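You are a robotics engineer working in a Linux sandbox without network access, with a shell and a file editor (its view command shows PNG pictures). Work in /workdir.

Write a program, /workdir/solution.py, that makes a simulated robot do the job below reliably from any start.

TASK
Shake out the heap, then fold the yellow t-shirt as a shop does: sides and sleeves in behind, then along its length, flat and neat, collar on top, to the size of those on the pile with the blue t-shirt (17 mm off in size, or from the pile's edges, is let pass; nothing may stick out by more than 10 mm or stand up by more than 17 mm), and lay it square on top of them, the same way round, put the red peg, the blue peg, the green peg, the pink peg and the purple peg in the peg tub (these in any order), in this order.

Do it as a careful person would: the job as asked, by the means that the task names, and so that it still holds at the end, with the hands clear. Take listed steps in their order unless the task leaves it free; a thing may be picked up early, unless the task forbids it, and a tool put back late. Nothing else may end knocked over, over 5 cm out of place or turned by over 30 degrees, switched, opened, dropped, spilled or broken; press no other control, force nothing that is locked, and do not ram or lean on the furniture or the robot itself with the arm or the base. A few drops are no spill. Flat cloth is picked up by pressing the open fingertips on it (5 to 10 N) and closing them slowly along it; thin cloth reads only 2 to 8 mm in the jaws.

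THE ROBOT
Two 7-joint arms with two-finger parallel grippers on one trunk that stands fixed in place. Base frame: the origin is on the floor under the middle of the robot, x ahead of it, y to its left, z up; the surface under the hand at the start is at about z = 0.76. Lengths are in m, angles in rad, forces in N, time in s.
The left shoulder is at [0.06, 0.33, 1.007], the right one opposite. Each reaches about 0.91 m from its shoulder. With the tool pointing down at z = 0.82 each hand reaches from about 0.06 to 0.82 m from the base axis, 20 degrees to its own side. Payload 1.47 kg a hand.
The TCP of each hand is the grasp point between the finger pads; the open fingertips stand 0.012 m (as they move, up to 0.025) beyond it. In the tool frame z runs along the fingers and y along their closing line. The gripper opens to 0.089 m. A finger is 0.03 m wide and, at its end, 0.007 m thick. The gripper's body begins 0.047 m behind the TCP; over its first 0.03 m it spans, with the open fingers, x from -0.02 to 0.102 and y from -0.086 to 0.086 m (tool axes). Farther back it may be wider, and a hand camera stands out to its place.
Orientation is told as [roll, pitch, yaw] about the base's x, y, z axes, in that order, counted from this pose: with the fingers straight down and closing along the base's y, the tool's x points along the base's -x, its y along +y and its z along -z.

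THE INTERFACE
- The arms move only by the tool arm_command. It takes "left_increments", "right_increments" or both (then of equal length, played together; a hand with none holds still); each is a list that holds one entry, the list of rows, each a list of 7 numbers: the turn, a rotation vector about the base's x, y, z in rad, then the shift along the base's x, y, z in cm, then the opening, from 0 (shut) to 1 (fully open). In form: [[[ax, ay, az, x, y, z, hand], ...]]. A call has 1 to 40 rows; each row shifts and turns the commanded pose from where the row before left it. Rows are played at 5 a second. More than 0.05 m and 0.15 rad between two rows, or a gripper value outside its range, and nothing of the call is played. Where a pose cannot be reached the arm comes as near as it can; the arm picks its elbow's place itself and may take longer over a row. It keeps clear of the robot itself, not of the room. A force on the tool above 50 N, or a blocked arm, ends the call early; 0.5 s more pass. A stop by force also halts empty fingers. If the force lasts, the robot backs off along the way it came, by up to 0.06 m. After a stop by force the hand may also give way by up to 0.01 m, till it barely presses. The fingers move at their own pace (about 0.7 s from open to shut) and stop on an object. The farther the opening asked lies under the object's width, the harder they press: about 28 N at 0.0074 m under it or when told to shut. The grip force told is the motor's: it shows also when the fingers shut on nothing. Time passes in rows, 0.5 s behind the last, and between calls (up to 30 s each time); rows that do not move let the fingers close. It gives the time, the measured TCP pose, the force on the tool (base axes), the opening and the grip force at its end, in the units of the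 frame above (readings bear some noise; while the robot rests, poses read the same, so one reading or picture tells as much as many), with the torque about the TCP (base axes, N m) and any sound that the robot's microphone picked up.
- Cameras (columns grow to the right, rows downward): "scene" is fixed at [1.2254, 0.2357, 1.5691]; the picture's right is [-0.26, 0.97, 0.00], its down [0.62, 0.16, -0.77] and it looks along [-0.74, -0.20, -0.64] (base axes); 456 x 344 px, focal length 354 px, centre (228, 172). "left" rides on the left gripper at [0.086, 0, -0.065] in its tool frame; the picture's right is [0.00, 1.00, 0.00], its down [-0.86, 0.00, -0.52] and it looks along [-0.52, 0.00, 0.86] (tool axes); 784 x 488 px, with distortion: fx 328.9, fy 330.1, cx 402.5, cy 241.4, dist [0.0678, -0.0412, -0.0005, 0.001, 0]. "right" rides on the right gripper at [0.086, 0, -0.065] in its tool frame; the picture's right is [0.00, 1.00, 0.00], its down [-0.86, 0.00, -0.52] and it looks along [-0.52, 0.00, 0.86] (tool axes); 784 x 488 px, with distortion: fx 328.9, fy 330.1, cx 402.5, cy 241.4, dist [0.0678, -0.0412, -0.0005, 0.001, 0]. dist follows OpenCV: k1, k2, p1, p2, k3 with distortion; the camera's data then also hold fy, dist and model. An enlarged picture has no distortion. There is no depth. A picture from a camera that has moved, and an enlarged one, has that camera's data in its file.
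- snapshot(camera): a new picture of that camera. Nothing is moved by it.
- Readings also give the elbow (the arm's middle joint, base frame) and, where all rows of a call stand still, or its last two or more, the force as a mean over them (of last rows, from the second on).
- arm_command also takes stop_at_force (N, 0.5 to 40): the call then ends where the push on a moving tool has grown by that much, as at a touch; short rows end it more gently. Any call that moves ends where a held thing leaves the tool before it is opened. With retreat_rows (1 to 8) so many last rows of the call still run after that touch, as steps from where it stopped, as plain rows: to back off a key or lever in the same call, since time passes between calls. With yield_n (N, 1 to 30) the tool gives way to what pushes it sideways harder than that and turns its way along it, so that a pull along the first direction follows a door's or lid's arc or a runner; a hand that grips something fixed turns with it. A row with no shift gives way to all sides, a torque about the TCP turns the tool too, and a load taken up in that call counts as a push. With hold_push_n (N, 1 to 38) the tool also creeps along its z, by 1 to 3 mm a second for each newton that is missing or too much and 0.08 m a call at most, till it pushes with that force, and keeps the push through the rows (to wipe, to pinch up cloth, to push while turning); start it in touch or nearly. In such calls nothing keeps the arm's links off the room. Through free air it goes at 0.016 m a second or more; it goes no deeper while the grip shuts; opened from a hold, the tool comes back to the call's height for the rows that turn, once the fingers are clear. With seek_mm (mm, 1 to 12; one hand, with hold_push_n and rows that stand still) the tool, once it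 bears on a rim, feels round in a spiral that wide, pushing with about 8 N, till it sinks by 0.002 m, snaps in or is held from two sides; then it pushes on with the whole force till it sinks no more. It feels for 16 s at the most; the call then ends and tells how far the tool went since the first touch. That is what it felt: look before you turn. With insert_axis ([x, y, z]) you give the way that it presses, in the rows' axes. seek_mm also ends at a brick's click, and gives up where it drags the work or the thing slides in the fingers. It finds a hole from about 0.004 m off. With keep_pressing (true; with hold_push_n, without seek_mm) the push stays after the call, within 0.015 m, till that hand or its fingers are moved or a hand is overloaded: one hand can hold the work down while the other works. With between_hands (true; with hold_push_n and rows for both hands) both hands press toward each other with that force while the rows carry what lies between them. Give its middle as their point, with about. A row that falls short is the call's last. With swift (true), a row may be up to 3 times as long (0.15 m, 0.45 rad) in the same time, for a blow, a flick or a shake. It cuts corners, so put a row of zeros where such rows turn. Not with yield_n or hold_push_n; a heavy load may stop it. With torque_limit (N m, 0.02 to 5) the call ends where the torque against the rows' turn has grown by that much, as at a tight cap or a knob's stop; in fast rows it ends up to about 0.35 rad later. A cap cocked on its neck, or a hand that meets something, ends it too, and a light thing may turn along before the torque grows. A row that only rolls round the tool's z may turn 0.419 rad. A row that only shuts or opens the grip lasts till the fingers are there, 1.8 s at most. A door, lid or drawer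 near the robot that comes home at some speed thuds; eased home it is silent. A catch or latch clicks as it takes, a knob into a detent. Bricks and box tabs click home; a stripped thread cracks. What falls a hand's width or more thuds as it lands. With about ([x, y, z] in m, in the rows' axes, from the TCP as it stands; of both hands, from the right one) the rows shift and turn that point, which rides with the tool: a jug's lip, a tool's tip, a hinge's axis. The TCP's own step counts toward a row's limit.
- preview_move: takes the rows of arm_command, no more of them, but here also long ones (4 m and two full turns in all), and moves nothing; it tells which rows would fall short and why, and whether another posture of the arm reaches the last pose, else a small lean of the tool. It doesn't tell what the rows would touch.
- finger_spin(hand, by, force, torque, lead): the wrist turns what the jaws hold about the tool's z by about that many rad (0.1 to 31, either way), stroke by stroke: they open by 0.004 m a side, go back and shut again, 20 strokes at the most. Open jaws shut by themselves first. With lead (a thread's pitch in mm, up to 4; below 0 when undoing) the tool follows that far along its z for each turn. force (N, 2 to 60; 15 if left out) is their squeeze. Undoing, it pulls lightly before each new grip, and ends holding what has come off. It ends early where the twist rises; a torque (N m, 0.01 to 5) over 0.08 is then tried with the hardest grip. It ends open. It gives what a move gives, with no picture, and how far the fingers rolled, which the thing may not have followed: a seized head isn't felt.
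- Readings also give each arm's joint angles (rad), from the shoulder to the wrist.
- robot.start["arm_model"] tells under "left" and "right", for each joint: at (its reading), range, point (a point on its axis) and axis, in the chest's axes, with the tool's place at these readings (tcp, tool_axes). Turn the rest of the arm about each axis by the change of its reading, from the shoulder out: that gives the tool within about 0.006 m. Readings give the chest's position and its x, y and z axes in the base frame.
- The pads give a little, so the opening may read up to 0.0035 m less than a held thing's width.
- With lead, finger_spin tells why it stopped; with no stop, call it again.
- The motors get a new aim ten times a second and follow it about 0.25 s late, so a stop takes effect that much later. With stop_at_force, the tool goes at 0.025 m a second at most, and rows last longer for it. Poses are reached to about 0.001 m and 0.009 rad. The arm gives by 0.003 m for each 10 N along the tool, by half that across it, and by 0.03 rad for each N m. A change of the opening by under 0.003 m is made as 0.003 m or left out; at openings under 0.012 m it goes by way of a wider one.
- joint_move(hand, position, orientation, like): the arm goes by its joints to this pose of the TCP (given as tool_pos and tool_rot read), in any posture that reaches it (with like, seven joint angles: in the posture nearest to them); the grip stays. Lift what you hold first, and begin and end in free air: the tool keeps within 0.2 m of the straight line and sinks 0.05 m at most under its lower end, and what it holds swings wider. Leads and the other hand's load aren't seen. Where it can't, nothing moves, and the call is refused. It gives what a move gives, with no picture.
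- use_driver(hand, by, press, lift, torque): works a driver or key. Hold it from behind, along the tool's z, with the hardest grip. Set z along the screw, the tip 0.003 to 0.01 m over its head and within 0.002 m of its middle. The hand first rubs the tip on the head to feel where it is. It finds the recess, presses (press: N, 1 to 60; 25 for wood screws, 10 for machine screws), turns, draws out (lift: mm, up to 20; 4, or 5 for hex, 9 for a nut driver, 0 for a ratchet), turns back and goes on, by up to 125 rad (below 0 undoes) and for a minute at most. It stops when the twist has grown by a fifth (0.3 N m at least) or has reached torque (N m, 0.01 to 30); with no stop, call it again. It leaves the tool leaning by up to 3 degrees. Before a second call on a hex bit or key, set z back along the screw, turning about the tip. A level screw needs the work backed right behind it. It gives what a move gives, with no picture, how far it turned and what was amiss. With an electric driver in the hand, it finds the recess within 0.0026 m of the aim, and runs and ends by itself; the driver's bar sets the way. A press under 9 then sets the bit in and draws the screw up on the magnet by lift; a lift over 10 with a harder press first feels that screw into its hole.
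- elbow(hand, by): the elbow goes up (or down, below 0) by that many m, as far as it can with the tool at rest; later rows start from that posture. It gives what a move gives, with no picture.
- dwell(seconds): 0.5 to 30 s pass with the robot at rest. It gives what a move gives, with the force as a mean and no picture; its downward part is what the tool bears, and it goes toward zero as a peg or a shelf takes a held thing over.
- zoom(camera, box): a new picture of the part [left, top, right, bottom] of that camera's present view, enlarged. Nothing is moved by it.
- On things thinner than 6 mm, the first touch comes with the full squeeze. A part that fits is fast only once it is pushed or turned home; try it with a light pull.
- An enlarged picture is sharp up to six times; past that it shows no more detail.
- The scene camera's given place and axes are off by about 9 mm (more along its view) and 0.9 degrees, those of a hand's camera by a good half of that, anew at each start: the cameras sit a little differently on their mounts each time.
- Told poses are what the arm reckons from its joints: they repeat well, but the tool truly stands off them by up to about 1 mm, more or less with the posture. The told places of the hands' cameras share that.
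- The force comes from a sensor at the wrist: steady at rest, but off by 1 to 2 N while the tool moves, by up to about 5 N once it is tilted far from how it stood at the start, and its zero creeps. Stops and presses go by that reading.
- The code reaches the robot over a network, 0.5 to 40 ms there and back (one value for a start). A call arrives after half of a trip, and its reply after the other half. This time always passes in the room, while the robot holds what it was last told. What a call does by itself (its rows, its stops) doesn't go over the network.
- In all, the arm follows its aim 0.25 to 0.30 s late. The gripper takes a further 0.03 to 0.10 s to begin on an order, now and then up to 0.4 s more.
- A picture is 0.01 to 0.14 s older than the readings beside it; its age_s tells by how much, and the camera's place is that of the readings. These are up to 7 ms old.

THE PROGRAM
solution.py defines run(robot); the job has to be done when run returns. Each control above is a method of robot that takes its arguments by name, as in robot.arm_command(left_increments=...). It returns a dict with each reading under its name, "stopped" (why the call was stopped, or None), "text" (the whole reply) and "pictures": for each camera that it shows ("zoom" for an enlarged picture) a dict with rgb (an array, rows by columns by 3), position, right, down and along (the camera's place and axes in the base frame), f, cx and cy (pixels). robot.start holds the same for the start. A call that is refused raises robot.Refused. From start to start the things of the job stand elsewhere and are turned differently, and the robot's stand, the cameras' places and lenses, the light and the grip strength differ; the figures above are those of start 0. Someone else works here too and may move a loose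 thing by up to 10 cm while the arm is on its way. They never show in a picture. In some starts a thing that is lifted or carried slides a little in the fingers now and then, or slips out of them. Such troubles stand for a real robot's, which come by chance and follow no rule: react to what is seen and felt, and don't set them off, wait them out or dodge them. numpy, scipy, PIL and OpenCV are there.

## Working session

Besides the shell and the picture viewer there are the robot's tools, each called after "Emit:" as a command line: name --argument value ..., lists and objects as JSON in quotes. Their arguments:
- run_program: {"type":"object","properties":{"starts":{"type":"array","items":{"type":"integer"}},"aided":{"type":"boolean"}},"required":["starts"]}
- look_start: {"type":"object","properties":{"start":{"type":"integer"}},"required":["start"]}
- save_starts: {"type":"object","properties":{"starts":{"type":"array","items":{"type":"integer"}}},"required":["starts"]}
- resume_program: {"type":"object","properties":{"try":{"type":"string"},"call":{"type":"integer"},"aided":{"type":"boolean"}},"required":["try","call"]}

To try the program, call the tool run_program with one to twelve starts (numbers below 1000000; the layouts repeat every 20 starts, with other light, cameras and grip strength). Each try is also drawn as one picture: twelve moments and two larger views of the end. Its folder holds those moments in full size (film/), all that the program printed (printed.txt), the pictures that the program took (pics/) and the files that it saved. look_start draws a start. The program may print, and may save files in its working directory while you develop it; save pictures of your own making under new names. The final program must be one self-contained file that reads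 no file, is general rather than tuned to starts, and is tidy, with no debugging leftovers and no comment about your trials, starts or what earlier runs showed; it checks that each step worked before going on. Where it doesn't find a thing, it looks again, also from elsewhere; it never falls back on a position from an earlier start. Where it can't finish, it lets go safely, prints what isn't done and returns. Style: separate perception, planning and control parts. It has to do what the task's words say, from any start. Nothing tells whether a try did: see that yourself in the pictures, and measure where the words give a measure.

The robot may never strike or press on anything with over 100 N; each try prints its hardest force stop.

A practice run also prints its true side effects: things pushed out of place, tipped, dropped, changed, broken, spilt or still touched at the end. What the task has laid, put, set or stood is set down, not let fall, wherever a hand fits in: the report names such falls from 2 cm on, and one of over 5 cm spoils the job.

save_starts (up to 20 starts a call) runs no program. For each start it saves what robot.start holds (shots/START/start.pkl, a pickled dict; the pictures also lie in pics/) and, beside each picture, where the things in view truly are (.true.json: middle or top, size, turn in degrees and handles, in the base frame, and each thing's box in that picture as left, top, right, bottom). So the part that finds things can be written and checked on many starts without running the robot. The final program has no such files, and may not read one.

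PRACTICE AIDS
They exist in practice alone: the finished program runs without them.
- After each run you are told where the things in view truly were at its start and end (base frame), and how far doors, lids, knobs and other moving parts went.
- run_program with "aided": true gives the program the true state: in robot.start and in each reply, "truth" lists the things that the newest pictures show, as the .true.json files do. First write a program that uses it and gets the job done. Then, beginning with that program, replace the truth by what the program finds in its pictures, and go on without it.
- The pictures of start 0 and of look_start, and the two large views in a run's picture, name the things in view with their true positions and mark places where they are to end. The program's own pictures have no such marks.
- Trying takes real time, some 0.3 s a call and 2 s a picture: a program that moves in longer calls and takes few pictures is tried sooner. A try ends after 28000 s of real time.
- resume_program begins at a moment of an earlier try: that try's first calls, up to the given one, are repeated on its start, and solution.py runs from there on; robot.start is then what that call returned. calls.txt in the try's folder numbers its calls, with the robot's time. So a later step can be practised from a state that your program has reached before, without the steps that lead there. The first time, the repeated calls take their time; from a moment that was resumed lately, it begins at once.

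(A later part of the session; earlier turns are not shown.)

```bash
cd /workdir; cat src/f_move.py src/g_look.py src/i_pegs.py src/z_run.py dev/harness.py dev/main.py
```

```text
# ---------------------------------------------------------------- control


class Arms:
    """Moves the two hands between poses, and raises Trouble when a move does not end as planned."""

    def __init__(self, robot):
        self.robot = robot
        self.reading = dict(robot.start)
        self.pose = {}
        self.mount = {camera: np.zeros(6) for camera in (*HANDS, 'scene')}
        self.white = {camera: np.ones(3) for camera in self.mount}
        for hand in HANDS:
            position = self.reading[f'{hand}_tool_pos']
            yaw = free_yaw(hand, position) + SIDE[hand] * np.degrees(self.reading[f'{hand}_joint angles'][6])
            shut = self.reading[f'{hand}_gripper_force'] > 5
            self.pose[hand] = make_pose(position, yaw, 0.0 if shut else self.gap(hand))
        self._read(self.reading)

    def _read(self, reply):
        self.reading.update(reply)
        for hand, before in self.pose.items():
            turn = Rotation.from_euler('xyz', self.reading[f'{hand}_tool_rot'])
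            self.pose[hand] = turned_pose(self.reading[f'{hand}_tool_pos'], turn, before[6], before[7])

    def gap(self, hand):
        return self.reading[f'{hand}_finger_gap']

    def fingertips(self, hand):
        return self.pose[hand][:3] + tool_axes(self.pose[hand])[:, 2] * finger_length(self.gap(hand))

    def holds(self, hand):
        return self.pose[hand][7] == 0 and self.gap(hand) > 0.0009

    def tension(self):
        """The pull between the two hands."""
        way = unit(self.pose['left'][:3] - self.pose['right'][:3])
        return (vec(*self.reading['right_ft_force']) - self.reading['left_ft_force']) @ way / 2

    def check_hold(self, hands=HANDS):
        for hand in hands:
            if not self.holds(hand):
                raise Trouble(f'the {hand} hand is empty')

    def play(self, rows, **options):
        """Plays rows of poses; returns why they were stopped, if they were."""
        for first in range(0, len(next(iter(rows.values()))), 40):
            increments, goals = {}, {}
            for hand, poses in rows.items():
                poses = [self.pose[hand]] + poses[first:first + 40]
                increments[f'{hand}_increments'] = [[
                    [*Rotation.from_matrix(tool_axes(b) @ tool_axes(a).T).as_rotvec().round(6).tolist(),
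                     *((b - a)[:3] * 100).round(5).tolist(), float(np.clip(b[7] / FULL_GAP, 0, 1))]
                    for a, b in zip(poses, poses[1:])]]
                goals[hand] = poses[-1]
            try:
                reply = self.robot.arm_command(**increments, **options)
            except self.robot.Refused as refusal:
                raise Trouble(f'a move was refused: {refusal}')
            for hand, goal in goals.items():
                self.pose[hand] = np.r_[goal[:6], (self.pose[hand][6] + goal[6]) / 2, goal[7]]
            self._read(reply)
            if reply['stopped']:
                return reply['stopped']
        return None

    def move(self, step=0.045, turn=0.14, settle=0, **waypoints):
        """Takes the named hands through their waypoints together."""
        waypoints = {hand: w if isinstance(w, list) else [w] for hand, w in waypoints.items()}
        for _ in range(2):
            rows = interpolate(self.pose, waypoints, step, turn)
            stopped = self.play({hand: poses + poses[-1:] * settle for hand, poses in rows.items()})
            if stopped:
                raise Trouble(stopped)
            short = [hand for hand, w in waypoints.items() if norm(self.pose[hand][:3] - w[-1][:3]) > 0.008]
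            if not short:
                return
            for hand in short:
                self.raise_elbow(hand, always=True)
            waypoints = {hand: w[-1:] for hand, w in waypoints.items()}
        raise Trouble(f'the {short[0]} hand fell short of its goal')

    def raise_elbow(self, hand, always=False):
        """Brings an elbow that has drifted sideways back up, where the joints have most room."""
        if always or abs(self.reading[f'{hand}_joint angles'][2]) > 0.3:
            try:
                self._read(self.robot.elbow(hand=hand, by=0.2))
            except self.robot.Refused:
                pass

    def take_posture(self, hand, pose, elbow, wrist):
        """Goes to a pose by the joints, with the elbow up and both it and the wrist bent about as given."""
        angles = Rotation.from_matrix(tool_axes(pose) @ TOOL_DOWN).as_euler('xyz')
        roll = SIDE[hand] * (pose[6] - np.radians(free_yaw(hand, pose)))
        posture = [-SIDE[hand] * np.radians(azimuth(hand, pose)), -0.3, 0.0, elbow, 0.0, wrist, roll]
        try:
            reply = self.robot.joint_move(hand=hand, position=pose[:3].tolist(), orientation=angles.tolist(),
                                          like=[float(angle) for angle in posture])
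            self.pose[hand][6] = pose[6]
            self._read(reply)
        except self.robot.Refused as refusal:
            print(f'The {hand} arm keeps its posture: {refusal}')
        self.move(**{hand: pose})

    def level_wrist(self, hand, pose):
        self.take_posture(hand, pose, 2.6, -0.7)

    def straighten(self, hand):
        """Brings an arm that is high over the table back to its plain posture."""
        self.raise_elbow(hand)
        joints = self.reading[f'{hand}_joint angles']
        if abs(joints[2]) > 1.0 or abs(joints[4]) > 1.3:
            self.take_posture(hand, self.pose[hand].copy(), 2.3, 1.0)

    def shot(self, camera):
        return self.robot.snapshot(camera=camera)['pictures'][camera]

    def picture(self, camera):
        return Picture(self.shot(camera), self.mount[camera], self.white[camera])

    def touch_down(self, hand, depth):
        """Lowers a hand gently until it meets something; tells whether it did."""
        rows = interpolate(self.pose, {hand: [altered(self.pose[hand], (0, 0, -depth))]}, 0.004, 0.1)
        return bool(self.play(rows, stop_at_force=4))

    def pinch(self, pinches, clearance=0.06):
        """Presses the fingertips on the cloth and draws them together along it."""
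        descents = {hand: [hover(hand, p.pose, clearance), altered(p.pose, (0, 0, 0.008))]
                    for hand, p in pinches.items()}
        self.move(**descents)
        for hand, descent in descents.items():
            if abs(self.reading[f'{hand}_joint angles'][0]) > 2.5:
                self.move(**{hand: hover(hand, descent[0], 0.12)})
                self.take_posture(hand, self.pose[hand].copy(), 2.3, 1.0)
                self.move(**{hand: descent})
        count = max(int((p.pose[7] - 0.0125) / 0.0045) for p in pinches.values()) + 1
        rows = {}
        for hand, p in pinches.items():
            start = self.pose[hand]
            rows[hand] = [start] * 4
            for gap in [*np.linspace(start[7], 0.0125, count + 1)[1:], 0.0]:
                share = 1 - gap / start[7]
                rows[hand].append(altered(start, (p.shift + (0, 0, 0.001)) * share, gap))
        stopped = self.play(rows, hold_push_n=7)
        if stopped:
            raise Trouble(stopped)
        for hand in pinches:
            if self.gap(hand) < 0.0017:
                raise Trouble(f'the {hand} hand missed the cloth')

    def shake(self):
        rows = {hand: [altered(self.pose[hand], (0, 0, -dip)) for dip in (0.07, 0.07, 0, 0) * 2]
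                for hand in HANDS}
        stopped = self.play(rows, swift=True)
        if stopped:
            raise Trouble(stopped)

    def release(self, away, hands=HANDS, gap=0.03):
        """Opens the hands so that only the finger on the side away from the cloth moves, and lifts them off."""
        rows = {}
        for hand in hands:
            start = self.pose[hand]
            opening = [altered(start, vec(*away, 0) * (g - 0.005) / 2, g) for g in (0.014, 0.022, gap, gap)]
            back = -tool_axes(start)[:, 2]
            rows[hand] = opening + [altered(opening[-1], back * rise) for rise in (0.015, 0.035, 0.06)]
        stopped = self.play(rows)
        if stopped:
            raise Trouble(stopped)


# ---------------------------------------------------------------- the job: looking round


class Lookout:
    """Takes the cameras to where they see the table, and keeps what holds for the whole job."""

    def __init__(self, arms):
        self.arms = arms
        self.edge = None
        self.limit = None
        self.pile_level = None

    def survey(self):
        """Views the table from several places, to calibrate the hand cameras and find the room to work in."""
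        arms = self.arms
        spots = {'left': [(0.42, 0.30, 0.47), (0.60, 0.22, 0.36), (0.45, 0.20, 0.50)],
                 'right': [(0.45, -0.28, 0.47), (0.60, -0.17, 0.36), (0.45, -0.20, 0.50)]}
        start = dict(arms.pose)
        shots = {hand: [arms.shot(hand)] for hand in HANDS}
        arms.move(**{hand: altered(start[hand], (0, 0, max(0, 1.15 - start[hand][2])), FULL_GAP) for hand in HANDS})
        for index, (share, tilt) in enumerate(((0.5, 31), (0.75, 15), (1.0, 31))):
            poses = {}
            for hand in HANDS:
                x, y, height = spots[hand][index]
                yaw = (1 - share) * np.degrees(start[hand][6]) + share * 180 * SIDE[hand]
                poses[hand] = camera_pose(vec(x, y, TABLE_Z + height), yaw, tilt)
            arms.move(settle=1, **poses)
            for hand in HANDS:
                shots[hand].append(arms.shot(hand))
                arms.raise_elbow(hand)
        for hand in HANDS:
            arms.mount[hand] = calibrate_mount(shots[hand])
            arms.white[hand] = table_white(shots[hand][-1], vec(*spots[hand][-1][:2]))
        arms.white['scene'] = table_white(arms.robot.start['pictures']['scene'], vec(0.52, 0.15))
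        self.edge = find_table_edge(Picture(shots['left'][1], arms.mount['left'], arms.white['left']))
        picture = Picture(shots['right'][-1], arms.mount['right'], arms.white['right'])
        self.limit = find_free_limit(picture, self.edge)
        centre = find_blue_shirt(picture, self.edge, TABLE_Z + 0.03).centre
        pictures = [self.view_from('right', centre + (-0.03, dy), 0.33) for dy in (-0.06, 0.06)]
        self.pile_level = find_pile_level(pictures, self.edge)

    def view_from(self, hand, spot, height):
        """A picture straight down from over a spot."""
        self.arms.move(settle=1, **{hand: self.way_up(hand, spot, height)})
        return self.arms.picture(hand)

    def way_up(self, hand, spot, height, tilt=CAMERA_TILT):
        pose = self.arms.pose[hand]
        return [hover(hand, pose, max(0.0, TABLE_Z + 0.15 - pose[2])),
                camera_pose(vec(*spot, TABLE_Z + height), 180 * SIDE[hand], tilt)]

    def stand_clear(self, left_y=None):
        """Lifts both hands to where they look down on the table."""
        left_y = self.limit + 0.22 if left_y is None else left_y
        self.arms.move(settle=1, left=self.way_up('left', vec(self.edge + 0.25, left_y), 0.545, 22),
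                       right=self.way_up('right', vec(self.edge + 0.14, -0.22), 0.5))
        for hand in HANDS:
            self.arms.straighten(hand)

    def cloth(self, z, left_y=None):
        """The yellow shirt from above; where it is not before the left arm, it is looked for to either side."""
        for y in (left_y, 0.45, 0.1):
            self.stand_clear(y)
            try:
                return find_cloth(self.arms.picture('left'), self.edge, z)
            except Trouble:
                pass
        return find_cloth(self.arms.picture('right'), self.edge, z)

    def pile(self):
        """The pile, seen from close above it."""
        rough = find_blue_shirt(self.view_from('right', vec(self.edge + 0.14, -0.22), 0.5), self.edge, self.pile_level)
        return find_pile(self.view_from('right', rough.centre - (0.02, 0), 0.36), self.edge, self.pile_level)

    def pile_from_above(self, pile):
        """Pictures of what lies on the pile from three places, the last from over its middle."""
        middle = pile.frame.at(pile.length / 2, 0)
        return [self.view_from('right', middle + offset, 0.36) for offset in ((-0.06, -0.05), (-0.06, 0.05), (-0.02, 0))]


# ---------------------------------------------------------------- the job: the pegs


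class PegJob:
    """Puts the pegs in the tub with the right hand."""

    def __init__(self, arms, look):
        self.arms, self.look = arms, look
        self.stowed = set()

    def run(self):
        """Returns the colours of the pegs that are not in the tub."""
        spots = [(0.3, -0.24), (0.3, -0.1), (0.2, -0.33), (0.33, -0.3)]
        for attempt in range(8):
            x, y = spots[attempt % len(spots)]
            try:
                picture = self.look.view_from('right', vec(self.look.edge + x, y), 0.45)
                tub = find_tub(picture, self.look.edge)
                loose = {name: peg for name, peg in find_pegs(picture, self.look.edge).items()
                         if not is_in_tub(tub, peg.centre)}
                self.stowed |= {name for name in PEG_HUES if shows_in_tub(picture, tub, name)}
                self.stowed -= set(loose)
                note('PEGS', list(loose), self.stowed, tub)
                if self.stowed == set(PEG_HUES):
                    break
                for name, peg in loose.items():
                    self.take(name, peg)
                    tub = self.stow(name, tub)
            except Trouble as trouble:
                print(f'Looking again, since {trouble}')
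                note('TROUBLE', trouble)
                self.let_go()
        return sorted(set(PEG_HUES) - self.stowed)

    def take(self, name, peg):
        arms = self.arms
        for _ in range(3):
            arms.move(settle=1, right=peg_pose(peg.centre, peg.angle, TABLE_Z + 0.1, 0.04))
            aimed, peg = peg, find_pegs(arms.picture('right'), self.look.edge).get(name)
            note('peg', name, aimed, peg)
            if peg is None:
                raise Trouble(f'the {name} peg is not where it was')
            if norm(peg.centre - aimed.centre) < 0.02:
                break
        arms.move(right=peg_pose(peg.centre, peg.angle, TABLE_Z + 0.03, 0.04))
        arms.touch_down('right', 0.033)
        note('touch', arms.fingertips('right'))
        above = altered(arms.pose['right'], (0, 0, 0.0035))
        arms.move(right=[above, altered(above, gap=0.0)])
        note('gap', arms.gap('right'))
        arms.move(right=hover('right', arms.pose['right'], 0.1))
        if arms.gap('right') < 0.007:
            raise Trouble(f'the {name} peg is not in the hand')

    def stow(self, name, tub):
        """Sets the held peg down in the tub; returns the tub as it was last seen."""
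        arms = self.arms
        for _ in range(3):
            arms.move(settle=1, right=peg_pose(tub.centre, 90, TABLE_Z + 0.13, 0.0))
            aimed, tub = tub, find_tub(arms.picture('right'), self.look.edge)
            note('tub', aimed, tub)
            if norm(tub.centre - aimed.centre) < 0.015:
                break
        arms.check_hold(['right'])
        spot, angle = place_in_tub(tub, len(self.stowed))
        arms.move(right=[peg_pose(spot, angle, TABLE_Z + height, 0.0) for height in (0.09, TUB_HEIGHT + 0.012)])
        arms.touch_down('right', TUB_HEIGHT + 0.012)
        note('set', arms.fingertips('right'), arms.gap('right'))
        if arms.fingertips('right')[2] > TABLE_Z + TUB_HEIGHT - 0.006:
            raise Trouble('the way into the tub is blocked')
        loosened = altered(arms.pose['right'], (0, 0, 0.001), arms.gap('right') + 0.01)
        arms.move(right=loosened)
        arms.move(settle=1, right=[altered(loosened, (0, 0, 0.06)), peg_pose(tub.centre, 90, TABLE_Z + 0.13, 0.04)])
        if shows_in_tub(arms.picture('right'), tub, name):
            self.stowed.add(name)
        return tub

    def let_go(self):
        """Sets a peg that is still in the hand down on the table, and lifts the hand."""
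        arms = self.arms
        try:
            if arms.holds('right'):
                spot = vec(self.look.edge + 0.25, self.look.limit + 0.03)
                arms.move(right=[hover('right', arms.pose['right'], 0.06), peg_pose(spot, 90, TABLE_Z + 0.13, 0.0),
                                 peg_pose(spot, 90, TABLE_Z + 0.03, 0.0)])
                arms.touch_down('right', 0.033)
            arms.move(right=altered(arms.pose['right'], gap=0.035))
        except Trouble as trouble:
            print(f'While setting the peg down, {trouble}')


def run(robot):
    arms = Arms(robot)
    look = Lookout(arms)
    shirt_done, loose = False, list(PEG_HUES)
    try:
        look.survey()
        note('SURVEY', look.edge, look.limit, look.pile_level, arms.mount['left'], arms.mount['right'])
        shirt_done = ShirtJob(arms, look).run()
        look.stand_clear()
        loose = PegJob(arms, look).run()
        look.stand_clear()
    except Trouble as trouble:
        print(f'Stopped, since {trouble}')
    if not shirt_done:
        print('Not done: the t-shirt does not lie neatly folded on the pile')
    for name in loose:
        print(f'Not done: the {name} peg is not in the tub')

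import time as _time
_state = {'n': 0, 't': 0.0, 't0': _time.time()}
def note(*a):
    a = [np.round(x, 4) if isinstance(x, (np.ndarray, float, np.floating)) else x for x in a]
    with open('notes.txt', 'a') as f: print(f"#{_state['n']} [{_state['t']:.0f}s r{_time.time()-_state['t0']:.0f}]", *a, file=f)
class Spy:
    def __init__(s, r): s._r = r; s.start = r.start; s.Refused = r.Refused; s.truth = {}
    def __getattr__(s, name):
        def call(**k):
            o = getattr(s._r, name)(**k); _state['n'] += 1; _state['t'] = o.get('time', _state['t'])
            for t in o.get('truth', []) if name == 'snapshot' else []:
                s.truth[t['name']] = t
                if t['name'].startswith('yellow'): note('   T', k.get('camera'), {a: b for a, b in t.items() if a not in ('name', 'box')})
            if name == 'snapshot' and o.get('truth'):
                import json
                with open('truth.jsonl', 'a') as f: print(json.dumps({'n': _state['n'], 'cam': k['camera'], 'pos': [float(x) for x in o['pictures'][k['camera']]['position']], 'truth': o['truth']}), file=f)
            if name in ('arm_command', 'elbow', 'joint_move'):
                note('   .', name[:3], *[f"{h[0]} {np.round(np.array(o[h+'_tool_pos'])*1000).astype(int)} g{o[h+'_finger_gap']*1000:.1f} F{o[h+'_ft_force']} q{np.round(o[h+'_joint angles'],1)}" for h in HANDS])
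            if o.get('stopped'): note('   STOP', o['stopped'])
            for l in o['text'].split('\n'):
                if 'reach' in l or 'sound' in l or 'heard' in l: note('   !', l)
            return o
        return call

SHIRT_TIME = 850.0
def peek(job):
    job.look.pile_from_above(job.pile); note('UNPATTED')

_run = run
def run(robot):
    _run(Spy(robot))
```

```bash
cd /workdir; ls runs | tail -15; cat /tmp/mv.py; cat dev/stacks.py; head -c 1500 runs/023_start162/truth.jsonl
```

```text
021_start157
021_start158
022_start14
023_start159
023_start160
023_start161
023_start162
023_start163
023_start164
023_start165
023_start166
023_start167
023_start168
023_start169
023_start174
import glob,json,numpy as np
for f in sorted(glob.glob('/workdir/runs/*/truth.jsonl')):
    last={}
    for l in open(f):
        d=json.loads(l)
        for t in d['truth']:
            if t['name'].startswith('yellow') or 'centre' not in t: continue
            c=np.array(t['centre'])
            if t['name'] in last and np.linalg.norm(c-last[t['name']][0])>0.006: print(f.split('/')[-2],last[t['name']][1],d['n'],t['name'],last[t['name']][0],c)
            last[t['name']]=(c,d['n'])
print(list(last))
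import sys; sys.path.insert(0,'/workdir')
from dev.stereo import *
import pickle
def truths(r): return [json.loads(l) for l in open(r+'/truth.jsonl')] if os.path.exists(r+'/truth.jsonl') else []
def stacks(tag,word='MISFIT'):
    out=[]
    for r in runs(tag):
        M=mounts(r); piles=marks(r,'PILE'); ix=index(r); T=truths(r)
        for n,l in marks(r,word):
            pl=[p for p in piles if p[0]<n][-1][1]; v=nums(pl)
            ns=[k for k in ix if k<=n][-3:]
            ps=[pic_of(ix[k],M['right']) for k in ns]
            tr=[t for t in T if t['n']==ns[-1]]
            out.append(dict(r=r,n=n,ps=ps,centre=np.array(v[:2]),angle=v[2],length=v[3],width=v[4],top=v[5],var=pl[pl.index('{'):] if '{' in pl else '',mis=nums(l),truth={t['name']:t for t in tr[0]['truth']} if tr else {},files=[ix[k] for k in ns]))
    return out
if __name__=='__main__':
    ims=[]
    for s in stacks(sys.argv[1],*sys.argv[2:]):
        lo=s['centre']-(0.145,0.125); hi=s['centre']+(0.145,0.125)
        him,col,h=show_height(s['ps'],lo,hi,0.805,0.85,'')
        f=S.Frame(s['centre'],S.heading(s['angle']))
        for im in (col,him):
            q=[f.at(a*s['length']/2,b*s['width']/2) for a,b in ((1,1),(1,-1),(-1,-1),(-1,1))]
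            q=np.array([[(hi[1]-p[1])/0.0008,(hi[0]-p[0])/0.0008] for p in q]).round().astype(np.int32)
            cv2.polylines(im,[q],True,(255,255,255),1)
        ims+=[lab(col,f"{s['r'][-3:]}#{s['n']}"),him]
        y=s['truth'].get('yellow t-shirt',{}); b=s['truth'].get('folded blue t-shirt',{})
        print(s['r'][-3:],s['n'],s['var'][1:].replace("'time': 560, 'again': 370, ",''),'top',s['top'],s['mis']); print('    ',{k:v for k,v in y.items() if k not in('name','box')}); print('    ',{k:v for k,v in b.items() if k not in('name','box')})
    save('/tmp/a.png',tile(ims,6,1950))
{"n": 1, "cam": "left", "pos": [0.3473, 0.1625, 1.1252], "truth": [{"name": "yellow t-shirt", "centre": [0.507, 0.421, 0.792], "corners": [[0.408, 0.466, 0.762], [0.578, 0.322, 0.763], [0.608, 0.371, 0.764], [0.459, 0.538, 0.768]], "top_z": 0.871, "own_corners": [[0.586, 0.425, 0.761], [0.514, 0.417, 0.761], [0.457, 0.519, 0.761], [0.562, 0.344, 0.761]], "lies_open": 0.2, "neck": [0.422, 0.444, 0.765]}, {"name": "red peg", "centre": [0.628, -0.219, 0.774], "size": [0.074, 0.017, 0.012], "yaw": 93.0, "tilt": 0, "foot_top_z": [0.768, 0.78]}, {"name": "peg tub", "top": [0.711, -0.371, 0.764], "size": [0.114, 0.114], "yaw": -87.0}, {"name": "blue peg", "centre": [0.653, -0.111, 0.774], "size": [0.074, 0.017, 0.012], "yaw": 86.0, "tilt": 0, "foot_top_z": [0.768, 0.78]}, {"name": "green peg", "centre": [0.678, -0.219, 0.774], "size": [0.074, 0.017, 0.012], "yaw": 92.0, "tilt": 0, "foot_top_z": [0.768, 0.78]}, {"name": "pink peg", "centre": [0.703, -0.111, 0.774], "size": [0.074, 0.017, 0.012], "yaw": 88.0, "tilt": 0, "foot_top_z": [0.768, 0.78]}, {"name": "purple peg", "centre": [0.728, -0.219, 0.774], "size": [0.074, 0.017, 0.012], "yaw": 94.0, "tilt": 0, "foot_top_z": [0.768, 0.78]}, {"name": "folded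 blue t-shirt", "centre": [0.455, -0.226, 0.791], "size": [0.189, 0.229, 0.021], "yaw": -89.0, "tilt": 0, "foot_top_z": [0.781, 0.802]}, {"name": "folded white t-shirt", "centre": [0.465, -0.222, 0.77], "size": [0.189, 0.229, 0.021], "yaw": -91.0, "tilt": 0, "foot_top_z": [0.758, 0.78
```

```bash
cd /workdir; python3 - <<'E'
import json,numpy as np,glob
for r in sorted(glob.glob('runs/023_*')):
    last={}
    print(r)
    marks=[l.strip()[:60] for l in open(r+'/notes.txt') if any(w in l for w in ('PILE','UNPATTED','MISFIT','PAT '))]
    for m in marks: print('    ',m)
    for l in open(r+'/truth.jsonl'):
        d=json.loads(l)
        for t in d['truth']:
            if not t['name'].startswith('folded'): continue
            c=np.array(t['centre']+[t['yaw']/1000])
            if t['name'] not in last or np.abs(c-last[t['name']][0]).max()>0.0015: print('  ',last.get(t['name'],(0,0))[1],d['n'],t['name'],c,t['tilt'])
            last[t['name']]=(c,d['n'])
E
```

```text
runs/023_start159
     #107 [256s r2175] PILE [ 0.4407 -0.2286] 0.5311 0.2284 0.189
     #124 [298s r2488] UNPATTED
     #126 [306s r2506] PAT -0.065 [ 0.4396 -0.1635  0.8166]
     #129 [311s r2528] PAT 0.065 [ 0.4406 -0.2932  0.8169]
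     #136 [320s r2549] MISFIT 0.7314
   0 1 folded blue t-shirt [ 0.444 -0.228  0.791 -0.09 ] 0
   0 5 folded white t-shirt [ 0.455 -0.225  0.77  -0.092] 0
runs/023_start160
     #208 [479s r3662] PILE [ 0.4518 -0.2261] 2.006 0.2269 0.1879
     #224 [518s r3865] UNPATTED
     #226 [526s r3887] PAT -0.065 [ 0.4482 -0.16    0.8135]
     #229 [532s r3911] PAT 0.065 [ 0.4536 -0.2905  0.8137]
     #236 [540s r3931] MISFIT 0.8509
   0 5 folded blue t-shirt [ 0.455 -0.226  0.791 -0.089] 0
   0 5 folded white t-shirt [ 0.465 -0.222  0.77  -0.091] 0
runs/023_start161
     #111 [265s r2233] PILE [ 0.4416 -0.2151] 0.5091 0.2286 0.189
     #127 [307s r2542] UNPATTED
     #129 [314s r2561] PAT -0.065 [ 0.4406 -0.1499  0.8138]
     #132 [320s r2599] PAT 0.065 [ 0.4424 -0.2801  0.8162]
     #139 [328s r2625] MISFIT 0.9291
   0 1 folded blue t-shirt [ 0.444 -0.214  0.791 -0.091] 0
   0 1 folded white t-shirt [ 0.454 -0.213  0.77  -0.094] 0
runs/023_start162
     #97 [210s r1715] PILE [ 0.4511 -0.2245] 2.3779 0.2272 0.1889
     #113 [252s r2060] UNPATTED
     #115 [259s r2088] PAT -0.065 [ 0.4474 -0.159   0.815 ]
     #118 [264s r2131] PAT 0.065 [ 0.4534 -0.2887  0.8151]
     #125 [274s r2159] MISFIT 1.1866
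     #189 [452s r3380] PILE [ 0.4517 -0.2244] 2.3429 0.2278 0.188
     #205 [492s r3592] UNPATTED
     #207 [499s r3615] PAT -0.065 [ 0.4479 -0.159   0.8144]
     #210 [505s r3644] PAT 0.065 [ 0.4543 -0.289   0.8152]
     #217 [514s r3664] MISFIT 0.6567
   0 1 folded blue t-shirt [ 0.455 -0.226  0.791 -0.089] 0
   0 1 folded white t-shirt [ 0.465 -0.222  0.77  -0.091] 0
   189 201 folded blue t-shirt [ 0.452 -0.226  0.791 -0.089] 0
   189 201 folded white t-shirt [ 0.462 -0.222  0.77  -0.091] 0
runs/023_start163
     #74 [152s r1334] PILE [ 0.4521 -0.226 ] 1.5383 0.2274 0.1886
     #90 [192s r1702] UNPATTED
     #92 [199s r1728] PAT -0.065 [ 0.4504 -0.1611  0.8134]
     #95 [204s r1770] PAT 0.065 [ 0.4547 -0.291   0.8154]
     #102 [212s r1796] MISFIT 0.9273
   0 1 folded blue t-shirt [ 0.455 -0.226  0.791 -0.089] 0
   0 1 folded white t-shirt [ 0.465 -0.222  0.77  -0.091] 0
   74 86 folded blue t-shirt [ 0.446 -0.226  0.791 -0.089] 0
   74 86 folded white t-shirt [ 0.457 -0.223  0.77  -0.092] 0
runs/023_start164
     #78 [161s r1376] PILE [ 0.4398 -0.2026] 4.0483 0.2269 0.1889
     #94 [201s r1713] UNPATTED
     #96 [208s r1751] PAT -0.065 [ 0.4334 -0.1372  0.8143]
     #99 [215s r1792] PAT 0.065 [ 0.4437 -0.2662  0.8147]
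     #106 [224s r1815] MISFIT 1.1991
     #216 [545s r3769] PILE [ 0.4395 -0.2027] 4.0698 0.2274 0.189
     #234 [589s r4023] UNPATTED
     #236 [596s r4077] PAT -0.065 [ 0.4343 -0.1378  0.8145]
     #239 [602s r4110] PAT 0.065 [ 0.4444 -0.2672  0.8137]
     #246 [610s r4129] MISFIT 0.7656
   0 1 folded blue t-shirt [ 0.442 -0.203  0.791 -0.087] 0
   0 1 folded white t-shirt [ 0.453 -0.197  0.77  -0.09 ] 0
runs/023_start165
     #149 [386s r3053] PILE [ 0.4427 -0.2206] 3.1744 0.2274 0.189
     #166 [427s r3381] UNPATTED
     #168 [434s r3403] PAT -0.065 [ 0.4392 -0.1552  0.8159]
     #171 [440s r3427] PAT 0.065 [ 0.4455 -0.2852  0.814 ]
     #178 [450s r3445] MISFIT 1.2418
     #253 [644s r4533] PILE [ 0.4426 -0.2208] 3.1416 0.2275 0.189
     #269 [684s r4738] UNPATTED
     #271 [692s r4755] PAT -0.065 [ 0.4383 -0.1553  0.8153]
     #274 [698s r4776] PAT 0.065 [ 0.4453 -0.2865  0.814 ]
     #281 [707s r4795] MISFIT 0.836
   0 1 folded blue t-shirt [ 0.443 -0.221  0.791 -0.088] 0
   0 1 folded white t-shirt [ 0.453 -0.217  0.77  -0.091] 0
runs/023_start166
     #109 [247s r2015] PILE [ 0.449 -0.193] 0.0917 0.2271 0.189 0
     #126 [289s r2346] UNPATTED
     #128 [296s r2376] PAT -0.065 [ 0.4481 -0.1287  0.8139]
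     #131 [302s r2406] PAT 0.065 [ 0.4488 -0.2574  0.8155]
     #138 [310s r2425] MISFIT 0.6113
   0 5 folded blue t-shirt [ 0.45  -0.193  0.791 -0.09 ] 0
   0 5 folded white t-shirt [ 0.46  -0.19   0.77  -0.093] 0
runs/023_start167
     #109 [255s r2246] PILE [ 0.4489 -0.2175] 0.9839 0.2289 0.190
     #128 [299s r2581] UNPATTED
     #130 [307s r2607] PAT -0.065 [ 0.4468 -0.1518  0.8138]
     #133 [312s r2639] PAT 0.065 [ 0.4504 -0.282   0.8147]
     #140 [320s r2662] MISFIT 0.7183
   0 1 folded blue t-shirt [ 0.451 -0.219  0.791 -0.09 ] 0
   0 1 folded white t-shirt [ 0.461 -0.216  0.77  -0.092] 0
   109 124 folded blue t-shirt [ 0.447 -0.219  0.791 -0.09 ] 0
   109 124 folded white t-shirt [ 0.457 -0.216  0.77  -0.092] 0
runs/023_start168
     #116 [264s r2276] PILE [ 0.453  -0.2256] 2.2758 0.2273 0.188
     #132 [305s r2583] UNPATTED
     #134 [312s r2616] PAT -0.065 [ 0.4499 -0.1597  0.8148]
     #137 [317s r2654] PAT 0.065 [ 0.4544 -0.2902  0.815 ]
     #144 [325s r2675] MISFIT 0.8937
   0 1 folded blue t-shirt [ 0.455 -0.226  0.791 -0.089] 0
   0 1 folded white t-shirt [ 0.465 -0.222  0.77  -0.091] 0
   116 128 folded blue t-shirt [ 0.453 -0.226  0.791 -0.089] 0
   116 128 folded white t-shirt [ 0.463 -0.222  0.77  -0.091] 0
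runs/023_start169
     #77 [162s r1347] PILE [ 0.4433 -0.2166] -2.4969 0.2265 0.188
     #94 [204s r1709] UNPATTED
     #96 [211s r1742] PAT -0.065 [ 0.4456 -0.1507  0.8138]
     #99 [217s r1784] PAT 0.065 [ 0.4391 -0.2814  0.8139]
     #106 [226s r1808] MISFIT 0.8139
   0 1 folded blue t-shirt [ 0.447 -0.218  0.791 -0.094] 0
   0 1 folded white t-shirt [ 0.457 -0.219  0.77  -0.096] 0
runs/023_start174
     #201 [483s r3623] PILE [ 0.3392 -0.2257] 3.8057 0.2297 0.190
     #217 [521s r3811] UNPATTED
     #219 [528s r3831] PAT -0.065 [ 0.3347 -0.1592  0.8149]
     #222 [534s r3853] PAT 0.065 [ 0.3443 -0.2904  0.8138]
     #229 [543s r3868] MISFIT 0.9742
   0 1 folded blue t-shirt [ 0.338 -0.227  0.791 -0.088] 0
   0 1 folded white t-shirt [ 0.349 -0.222  0.77  -0.09 ] 0
```

```bash
cd /workdir; for s in 163:74 167:109 168:116 166:109 160:208; do r=runs/023_start${s%:*}; n=${s#*:}; echo == $r; awk -v n=$n '{k=substr($1,2)+0; if (k>=n && k<=n+14) print}' $r/notes.txt | grep -v ' T ' | cut -c1-260; done
```

```text
== runs/023_start163
#74 [152s r1334] PILE [ 0.4521 -0.226 ] 1.5383 0.2274 0.1886 0.7976
#74 [152s r1334]    close 14.149 [0.302, 0.609]
#75 [158s r1345]    . arm l [472 250 792] g50.0 F[0.1, -0.2, 0.2] q[ 0.3  0.1 -0.1  2.6  0.5  0.3  1.9] r [538 167 791] g50.0 F[0.3, 0.8, 1.9] q[0.7 1.  0.1 1.1 0.2 1.1 1.5]
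#76 [166s r1468]    . arm l [475 248 790] g7.6 F[0.2, -0.2, 6.8] q[ 0.3  0.1 -0.1  2.6  0.6  0.3  1.9] r [539 168 792] g6.8 F[0.8, 0.5, 7.4] q[0.7 1.  0.1 1.1 0.2 1.1 1.5]
#76 [166s r1468] TAKE stack [0.4787 0.2434] [0.535  0.1732] span 0.09 gaps 0.0076 0.0068
#77 [167s r1483]    . arm l [474 249 829] g7.2 F[0.1, -0.2, 0.0] q[ 0.3 -0.  -0.1  2.5  0.4  0.5  2.1] r [538 168 829] g6.4 F[0.2, 0.5, 0.1] q[0.7 0.9 0.1 1.1 0.2 1.1 1.5]
#78 [169s r1496]    . arm l [473 249 834] g7.2 F[0.3, 0.0, -0.2] q[ 0.3 -0.  -0.1  2.6  0.4  0.5  2.1] r [540 166 834] g6.4 F[0.3, 0.6, -0.4] q[0.7 0.9 0.1 1.1 0.2 1.2 1.5]
#79 [170s r1508]    . arm l [473 251 834] g7.2 F[0.5, -0.5, -0.1] q[ 0.3 -0.  -0.1  2.6  0.4  0.5  2.1] r [541 166 834] g6.4 F[0.0, 0.7, -0.3] q[0.7 0.9 0.1 1.  0.2 1.2 1.5]
#80 [171s r1520]    . arm l [471 253 834] g7.2 F[0.7, -1.1, -0.3] q[ 0.3 -0.  -0.1  2.6  0.4  0.4  2. ] r [542 163 834] g6.4 F[-0.2, 1.4, 0.0] q[0.7 0.9 0.1 1.1 0.2 1.1 1.5]
#80 [171s r1520]    tauten 0.2441 1.0171 0.012
#81 [177s r1599]    . arm l [ 584 -165 1085] g7.2 F[-0.1, -0.5, -0.4] q[ 0.7  0.7  0.1  0.9 -0.1  1.2  2.4] r [ 586 -279 1086] g6.0 F[0.2, 1.2, -0.2] q[ 0.2 -0.1 -0.2  1.9  0.3  1.1  1.4]
#82 [181s r1659]    . arm l [ 351 -172  840] g7.6 F[1.0, -0.8, 2.3] q[0.8 0.4 0.2 2.  0.1 0.5 2.6] r [ 355 -286  841] g6.4 F[2.1, 0.5, 3.7] q[ 0.2 -0.4 -0.2  2.8  0.3  0.7  1.4]
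#83 [183s r1684]    . arm l [ 337 -157  896] g30.0 F[-0.2, -0.1, -0.2] q[0.8 0.2 0.2 2.  0.1 0.7 2.5] r [ 341 -301  897] g30.0 F[0.1, 0.4, -0.5] q[ 0.2 -0.6 -0.2  2.8  0.2  0.9  1.4]
#84 [187s r1692]    . arm l [ 496  188 1212] g88.8 F[0.0, -0.2, 0.1] q[ 0.6 -0.3 -0.1  1.7 -0.2  1.3  0.4] r [ 401 -219 1160] g88.8 F[0.1, 0.1, -0.3] q[ 0.5 -0.8 -0.   2.3 -0.3  1.1  0.5]
#85 [189s r1695]    . arm l [ 496  188 1212] g88.8 F[0.2, -0.1, 0.1] q[ 0.6 -0.3 -0.1  1.7 -0.2  1.3  0.4] r [ 352 -276 1020] g88.8 F[0.4, 0.4, -0.2] q[ 0.4 -1.1 -0.1  2.9 -0.4  0.9  0.5]
#87 [191s r1698]    . arm l [ 496  188 1212] g88.8 F[0.0, 0.0, 0.2] q[ 0.6 -0.3 -0.1  1.7 -0.2  1.3  0.4] r [ 352 -175 1020] g88.8 F[0.4, 0.2, -0.1] q[ 0.5 -0.9  0.1  2.8 -0.3  0.8  0.8]
== runs/023_start167
#109 [255s r2246] PILE [ 0.4489 -0.2175] 0.9839 0.2289 0.1903 0.8031
#109 [255s r2246]    close 14.149 [0.308, 0.603]
#110 [260s r2255]    . arm l [475 249 792] g49.6 F[0.1, -0.2, 1.0] q[ 0.5  0.1 -0.3  2.5  0.6  0.4  1.8] r [538 164 792] g50.0 F[0.3, -0.3, 0.5] q[ 0.8  1.  -0.1  1.1  0.4  1.1  1.5]
#111 [270s r2386]    . arm l [477 247 791] g8.0 F[0.0, -0.2, 6.8] q[ 0.5  0.1 -0.3  2.5  0.6  0.4  1.8] r [538 165 792] g7.2 F[0.8, -0.6, 7.7] q[ 0.8  0.9 -0.1  1.2  0.4  1.   1.5]
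#111 [270s r2386] TAKE stack [0.4805 0.2423] [0.5342 0.1705] span 0.0897 gaps 0.008 0.0072
#112 [271s r2397]    . arm l [475 248 831] g7.2 F[-0.3, 0.2, -0.2] q[ 0.5 -0.  -0.3  2.5  0.4  0.5  2. ] r [536 165 828] g6.8 F[0.4, 0.3, -0.3] q[ 0.8  0.9 -0.1  1.1  0.4  1.2  1.5]
#113 [272s r2406]    . arm l [476 247 834] g7.2 F[0.0, 0.1, -0.1] q[ 0.5 -0.  -0.3  2.5  0.4  0.5  2. ] r [539 164 835] g6.8 F[0.2, 0.1, 0.1] q[ 0.8  0.9 -0.1  1.1  0.4  1.2  1.5]
#114 [273s r2414]    . arm l [474 251 835] g7.2 F[0.3, 0.0, -0.1] q[ 0.5 -0.  -0.3  2.6  0.4  0.5  2. ] r [541 163 835] g6.8 F[0.3, 0.0, -0.1] q[ 0.8  0.9 -0.1  1.1  0.4  1.2  1.5]
#115 [274s r2422]    . arm l [473 252 834] g7.2 F[0.1, -0.3, -0.2] q[ 0.5 -0.  -0.4  2.6  0.4  0.5  2. ] r [542 160 834] g6.8 F[0.1, -0.1, 0.2] q[ 0.8  0.9 -0.1  1.1  0.4  1.1  1.5]
#116 [276s r2431]    . arm l [472 253 834] g7.2 F[0.0, -0.8, 0.0] q[ 0.5 -0.  -0.4  2.6  0.4  0.5  2. ] r [543 159 834] g6.8 F[-0.1, 0.1, 0.1] q[ 0.8  0.9 -0.1  1.1  0.4  1.2  1.5]
#117 [277s r2440]    . arm l [470 255 835] g7.2 F[0.4, -0.9, -0.1] q[ 0.5 -0.  -0.4  2.6  0.4  0.5  2. ] r [544 158 835] g6.8 F[-0.5, 0.8, -0.1] q[ 0.8  0.9 -0.1  1.1  0.4  1.2  1.5]
#117 [277s r2440]    tauten -0.1676 1.1173 0.02
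#118 [283s r2490]    . arm l [ 581 -154 1091] g6.8 F[-0.1, -1.4, -0.2] q[ 0.8  0.6 -0.1  0.9  0.1  1.2  2.3] r [ 583 -276 1091] g6.8 F[0.2, 1.0, -0.2] q[ 0.4 -0.  -0.4  1.8  0.3  1.1  1.5]
#119 [288s r2549]    . arm l [ 348 -158  844] g6.8 F[-0.1, -0.8, 1.1] q[1.  0.3 0.  2.  0.2 0.6 2.4] r [ 350 -280  845] g6.8 F[0.2, 0.9, 1.2] q[ 0.4 -0.4 -0.4  2.8  0.1  0.7  1.5]
#120 [290s r2565]    . arm l [ 335 -143  902] g30.0 F[0.0, 0.3, -0.1] q[1.  0.2 0.  2.1 0.2 0.7 2.5] r [ 337 -295  903] g30.0 F[0.0, -0.5, -0.1] q[ 0.3 -0.6 -0.4  2.8  0.   1.   1.5]
#121 [294s r2571]    . arm l [ 497  194 1212] g88.8 F[0.3, -0.6, 0.1] q[ 0.8 -0.3 -0.3  1.8 -0.3  1.3  0.5] r [ 401 -219 1159] g88.8 F[-0.1, -0.2, -0.5] q[ 0.7 -0.8 -0.1  2.3 -0.4  1.2  0.6]
#122 [295s r2572]    . elb l [ 497  193 1212] g88.8 F[0.1, -0.7, 0.1] q[ 0.8 -0.3 -0.3  1.8 -0.3  1.3  0.5] r [ 401 -219 1159] g88.8 F[-0.1, -0.2, -0.3] q[ 0.7 -0.8 -0.1  2.3 -0.4  1.2  0.6]
#122 [295s r2572]    ! left hand out of reach, approached as far as the arm can: row 1
#123 [296s r2574]    . arm l [ 496  193 1212] g88.8 F[0.2, -0.3, -0.1] q[ 0.8 -0.3 -0.3  1.8 -0.3  1.3  0.5] r [ 349 -268 1019] g88.8 F[0.2, -0.1, -0.4] q[ 0.6 -1.2 -0.2  2.9 -0.5  1.   0.6]
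== runs/023_start168
#116 [264s r2276] PILE [ 0.453  -0.2256] 2.2758 0.2273 0.1887 0.8035
#116 [264s r2276]    close 14.149 [0.363, 0.599]
#117 [269s r2286]    . arm l [520 179 791] g49.5 F[0.1, -0.1, 0.5] q[-0.1  0.3  0.4  2.4  0.2  0.3  2.3] r [586  94 791] g49.9 F[0.4, 0.2, 1.3] q[ 0.6  0.9 -0.   1.2  0.3  1.1  1.4]
#118 [279s r2408]    . arm l [522 178 792] g7.7 F[-1.4, 1.0, 8.4] q[-0.1  0.3  0.4  2.4  0.2  0.3  2.3] r [586  97 791] g6.4 F[0.8, 0.3, 7.0] q[ 0.6  0.9 -0.   1.2  0.3  1.1  1.4]
#118 [279s r2408] TAKE stack [0.5262 0.1727] [0.5824 0.1021] span 0.0903 gaps 0.0077 0.0064
#119 [280s r2424]    . arm l [520 178 830] g6.8 F[-0.1, 0.0, -0.4] q[-0.1  0.2  0.4  2.4  0.2  0.4  2.3] r [585  96 827] g6.4 F[0.7, 0.3, 0.1] q[ 0.6  0.9 -0.   1.1  0.3  1.2  1.4]
#120 [281s r2436]    . arm l [522 179 834] g6.8 F[-0.7, 0.3, -0.5] q[-0.1  0.2  0.4  2.3  0.2  0.4  2.3] r [587  96 835] g6.4 F[0.0, 0.3, -0.1] q[ 0.6  0.9 -0.   1.1  0.3  1.2  1.4]
#121 [282s r2448]    . arm l [520 181 834] g6.8 F[-0.3, -0.4, -0.8] q[-0.1  0.2  0.4  2.4  0.2  0.4  2.3] r [589  94 834] g6.4 F[0.1, 0.4, 0.3] q[ 0.6  0.9 -0.   1.1  0.3  1.2  1.4]
#122 [284s r2460]    . arm l [519 182 834] g6.8 F[0.4, -0.7, -0.5] q[-0.1  0.2  0.4  2.4  0.2  0.4  2.3] r [589  92 835] g6.4 F[-0.4, 1.0, 0.2] q[ 0.6  0.9 -0.   1.1  0.3  1.2  1.4]
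#122 [284s r2460]    tauten -0.1233 1.0364 0.012
#123 [290s r2516]    . arm l [ 584 -162 1092] g6.8 F[-0.6, -0.5, -0.8] q[ 0.5  0.7  0.4  0.9 -0.3  1.2  2.5] r [ 589 -277 1091] g6.4 F[0.2, 0.9, 0.0] q[ 0.3 -0.  -0.3  1.8  0.3  1.1  1.4]
#124 [294s r2551]    . arm l [ 352 -173  845] g6.8 F[0.1, -0.3, 1.0] q[ 0.5  0.5  0.6  2.  -0.2  0.6  2.8] r [ 356 -287  844] g6.4 F[0.6, 0.7, 1.0] q[ 0.3 -0.4 -0.3  2.8  0.2  0.7  1.4]
#125 [296s r2567]    . arm l [ 339 -159  902] g30.4 F[-0.2, 0.3, -0.3] q[ 0.4  0.3  0.6  2.  -0.1  0.7  2.7] r [ 344 -303  903] g29.7 F[0.4, 0.6, 0.6] q[ 0.2 -0.6 -0.3  2.8  0.1  1.   1.4]
#126 [300s r2574]    . arm l [ 497  180 1213] g88.9 F[-0.1, -0.2, -0.6] q[ 0.2 -0.3  0.2  1.7 -0.1  1.3  0.4] r [ 401 -219 1159] g88.9 F[0.3, 0.4, 0.3] q[ 0.5 -0.8 -0.1  2.3 -0.3  1.1  0.6]
#127 [302s r2576]    . arm l [ 497  180 1212] g88.9 F[-0.2, -0.2, -0.2] q[ 0.2 -0.3  0.2  1.7 -0.1  1.3  0.4] r [ 353 -275 1020] g88.9 F[0.5, 0.4, 0.4] q[ 0.5 -1.1 -0.2  2.9 -0.4  0.9  0.5]
#129 [303s r2579]    . arm l [ 497  180 1212] g88.9 F[0.1, 0.1, -0.4] q[ 0.2 -0.3  0.2  1.7 -0.1  1.3  0.4] r [ 353 -176 1020] g88.9 F[0.5, 0.1, 0.6] q[ 0.6 -0.9  0.1  2.8 -0.3  0.8  0.8]
== runs/023_start166
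#109 [247s r2015] PILE [ 0.449 -0.193] 0.0917 0.2271 0.189 0.8108
#109 [247s r2015]    close 14.149 [0.308, 0.612]
#110 [252s r2024]    . arm l [478 250 793] g50.1 F[-0.7, -0.6, 1.3] q[0.1 0.1 0.1 2.5 0.5 0.3 2. ] r [545 165 791] g50.1 F[0.6, 0.7, -0.1] q[0.7 1.  0.1 1.1 0.2 1.1 1.5]
#111 [262s r2141]    . arm l [480 248 791] g6.0 F[-0.7, 0.3, 6.9] q[0.1 0.1 0.1 2.5 0.5 0.3 1.9] r [546 167 791] g7.2 F[-0.1, 0.3, 6.8] q[0.7 1.  0.1 1.1 0.2 1.1 1.5]
#111 [262s r2141] TAKE stack [0.4839 0.2435] [0.5424 0.1722] span 0.0922 gaps 0.006 0.0072
#112 [263s r2156]    . arm l [478 248 831] g6.0 F[-1.1, -0.5, 0.7] q[0.1 0.  0.1 2.5 0.4 0.4 2.1] r [545 167 828] g6.9 F[0.2, 0.5, -0.3] q[0.7 1.  0.1 1.  0.2 1.2 1.5]
#113 [264s r2167]    . arm l [479 250 834] g6.0 F[-0.9, -0.4, 0.6] q[ 0.1 -0.   0.1  2.5  0.4  0.4  2.1] r [548 166 834] g6.9 F[0.3, 0.5, -0.6] q[0.7 1.  0.1 1.  0.2 1.2 1.5]
#114 [265s r2178]    . arm l [477 251 834] g6.0 F[-1.0, -0.8, 0.6] q[ 0.1 -0.   0.1  2.5  0.4  0.4  2.1] r [548 165 834] g6.9 F[0.2, 0.8, -0.4] q[0.7 1.  0.1 1.  0.2 1.2 1.5]
#115 [266s r2189]    . arm l [477 253 835] g6.0 F[-0.5, -0.8, 0.5] q[ 0.1 -0.   0.1  2.5  0.4  0.5  2.1] r [550 163 834] g6.9 F[-0.2, 0.9, -0.3] q[0.7 1.  0.1 1.  0.2 1.2 1.5]
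#116 [268s r2201]    . arm l [475 254 834] g6.0 F[0.0, -1.2, 0.8] q[ 0.1 -0.   0.   2.5  0.4  0.5  2.1] r [551 162 834] g6.9 F[-0.7, 1.4, -0.5] q[0.7 1.  0.1 1.  0.2 1.2 1.5]
#116 [268s r2201]    tauten -0.0365 1.2649 0.016
#117 [274s r2261]    . arm l [ 584 -133 1100] g6.0 F[-1.0, -1.6, 0.8] q[ 0.6  0.6  0.3  0.9 -0.1  1.3  2.3] r [ 585 -254 1100] g6.3 F[-0.2, 1.3, -0.8] q[ 0.2 -0.  -0.2  1.7  0.3  1.2  1.5]
#118 [278s r2310]    . arm l [ 349 -132  852] g5.7 F[-0.1, -1.4, 0.7] q[0.6 0.3 0.4 2.1 0.1 0.5 2.5] r [ 350 -253  851] g6.3 F[0.3, 1.3, -0.2] q[ 0.2 -0.4 -0.1  2.8  0.3  0.7  1.5]
#119 [280s r2331]    . arm l [ 336 -118  909] g30.3 F[-1.1, -0.6, 0.8] q[0.6 0.1 0.4 2.1 0.1 0.7 2.5] r [ 337 -268  909] g30.0 F[0.4, 0.4, -0.5] q[ 0.2 -0.6 -0.1  2.8  0.2  1.   1.5]
#120 [284s r2336]    . arm l [ 497  190 1213] g88.8 F[-0.7, 0.0, 1.4] q[ 0.4 -0.3 -0.   1.7 -0.2  1.3  0.4] r [ 402 -220 1159] g88.8 F[-0.4, -0.1, -0.4] q[ 0.5 -0.8 -0.   2.3 -0.3  1.1  0.5]
#121 [286s r2338]    . arm l [ 497  190 1213] g88.8 F[-0.7, 0.0, 1.3] q[ 0.4 -0.3 -0.   1.8 -0.2  1.3  0.4] r [ 348 -243 1020] g88.8 F[-0.2, 0.3, -0.4] q[ 0.5 -1.1 -0.   2.9 -0.3  0.9  0.6]
#123 [287s r2341]    . arm l [ 496  190 1213] g88.8 F[-1.0, 0.1, 1.2] q[ 0.4 -0.3 -0.   1.8 -0.2  1.3  0.4] r [ 349 -142 1019] g88.8 F[-0.1, -0.1, 0.1] q[ 0.5 -0.8  0.2  2.7 -0.3  0.8  0.8]
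== runs/023_start160
#208 [479s r3662] PILE [ 0.4518 -0.2261] 2.006 0.2269 0.1879 0.8117
#208 [479s r3662]    close 14.149 [0.316, 0.606]
#209 [484s r3670]    . arm l [483 246 792] g50.0 F[0.2, -0.2, 1.0] q[0.1 0.1 0.1 2.5 0.5 0.4 1.9] r [545 159 792] g49.6 F[-0.4, -0.5, 1.4] q[ 0.7  1.  -0.   1.1  0.3  1.1  1.5]
#210 [492s r3738]    . arm l [485 246 791] g7.2 F[-0.6, -0.1, 7.8] q[0.1 0.1 0.1 2.5 0.5 0.3 1.9] r [544 162 792] g8.4 F[0.0, -0.5, 7.0] q[ 0.7  1.  -0.   1.1  0.3  1.   1.5]
#210 [492s r3738] TAKE stack [0.4887 0.2405] [0.541  0.1669] span 0.0903 gaps 0.0072 0.0084
#211 [494s r3746]    . arm l [483 246 831] g6.8 F[0.2, -0.1, 0.4] q[0.1 0.  0.1 2.5 0.4 0.5 2. ] r [544 160 830] g7.6 F[-0.6, -0.7, 0.9] q[ 0.7  0.9 -0.   1.1  0.3  1.1  1.6]
#212 [495s r3754]    . arm l [484 247 834] g6.8 F[0.5, -0.3, 0.5] q[0.1 0.  0.1 2.5 0.4 0.5 2. ] r [545 161 835] g7.6 F[-1.0, -0.4, 0.2] q[ 0.7  0.9 -0.   1.1  0.3  1.1  1.5]
#213 [496s r3761]    . arm l [483 249 834] g6.8 F[0.5, -0.5, 0.6] q[0.1 0.  0.1 2.5 0.4 0.5 2. ] r [547 158 833] g7.6 F[-0.4, 0.0, 0.5] q[ 0.7  0.9 -0.   1.1  0.3  1.1  1.5]
#214 [497s r3768]    . arm l [482 250 835] g6.8 F[0.9, -1.0, 0.7] q[0.1 0.  0.1 2.5 0.4 0.5 2. ] r [548 157 834] g7.6 F[-0.9, 0.0, 0.5] q[ 0.7  0.9 -0.   1.1  0.3  1.1  1.5]
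#214 [497s r3768]    tauten -0.0087 0.9374 0.012
#215 [503s r3809]    . arm l [ 583 -164 1100] g6.4 F[0.1, -1.2, 0.2] q[ 0.6  0.7  0.3  0.9 -0.2  1.2  2.4] r [ 587 -279 1100] g7.2 F[-0.3, 0.6, 0.4] q[ 0.3 -0.1 -0.3  1.8  0.3  1.1  1.4]
#216 [507s r3840]    . arm l [ 351 -172  852] g6.4 F[0.4, -1.0, 0.5] q[ 0.6  0.4  0.4  2.  -0.1  0.6  2.7] r [ 355 -287  852] g7.2 F[-0.5, 0.0, 0.5] q[ 0.3 -0.4 -0.3  2.8  0.2  0.7  1.4]
#217 [509s r3852]    . arm l [ 336 -158  910] g30.4 F[0.3, -0.1, 0.5] q[0.6 0.2 0.4 2.  0.  0.7 2.6] r [ 341 -302  910] g30.4 F[-0.3, -0.5, 0.7] q[ 0.2 -0.6 -0.3  2.8  0.1  1.   1.4]
#218 [513s r3857]    . arm l [ 495  183 1213] g88.8 F[-0.2, 0.4, 0.5] q[ 0.4 -0.3  0.   1.7 -0.1  1.3  0.4] r [ 400 -220 1160] g88.8 F[-0.1, -0.7, 0.4] q[ 0.6 -0.8 -0.1  2.3 -0.3  1.1  0.6]
#219 [515s r3859]    . arm l [ 495  182 1213] g88.8 F[-0.4, 0.6, 0.5] q[ 0.4 -0.3  0.   1.7 -0.1  1.3  0.4] r [ 351 -277 1019] g88.8 F[-0.3, -0.6, 0.8] q[ 0.5 -1.2 -0.2  2.9 -0.4  0.9  0.6]
#221 [516s r3861]    . arm l [ 495  183 1213] g88.8 F[-0.2, 0.5, 0.6] q[ 0.4 -0.3  0.   1.7 -0.1  1.3  0.4] r [ 352 -176 1020] g88.8 F[-0.6, -0.9, 1.2] q[ 0.6 -0.9  0.1  2.8 -0.3  0.9  0.8]
```

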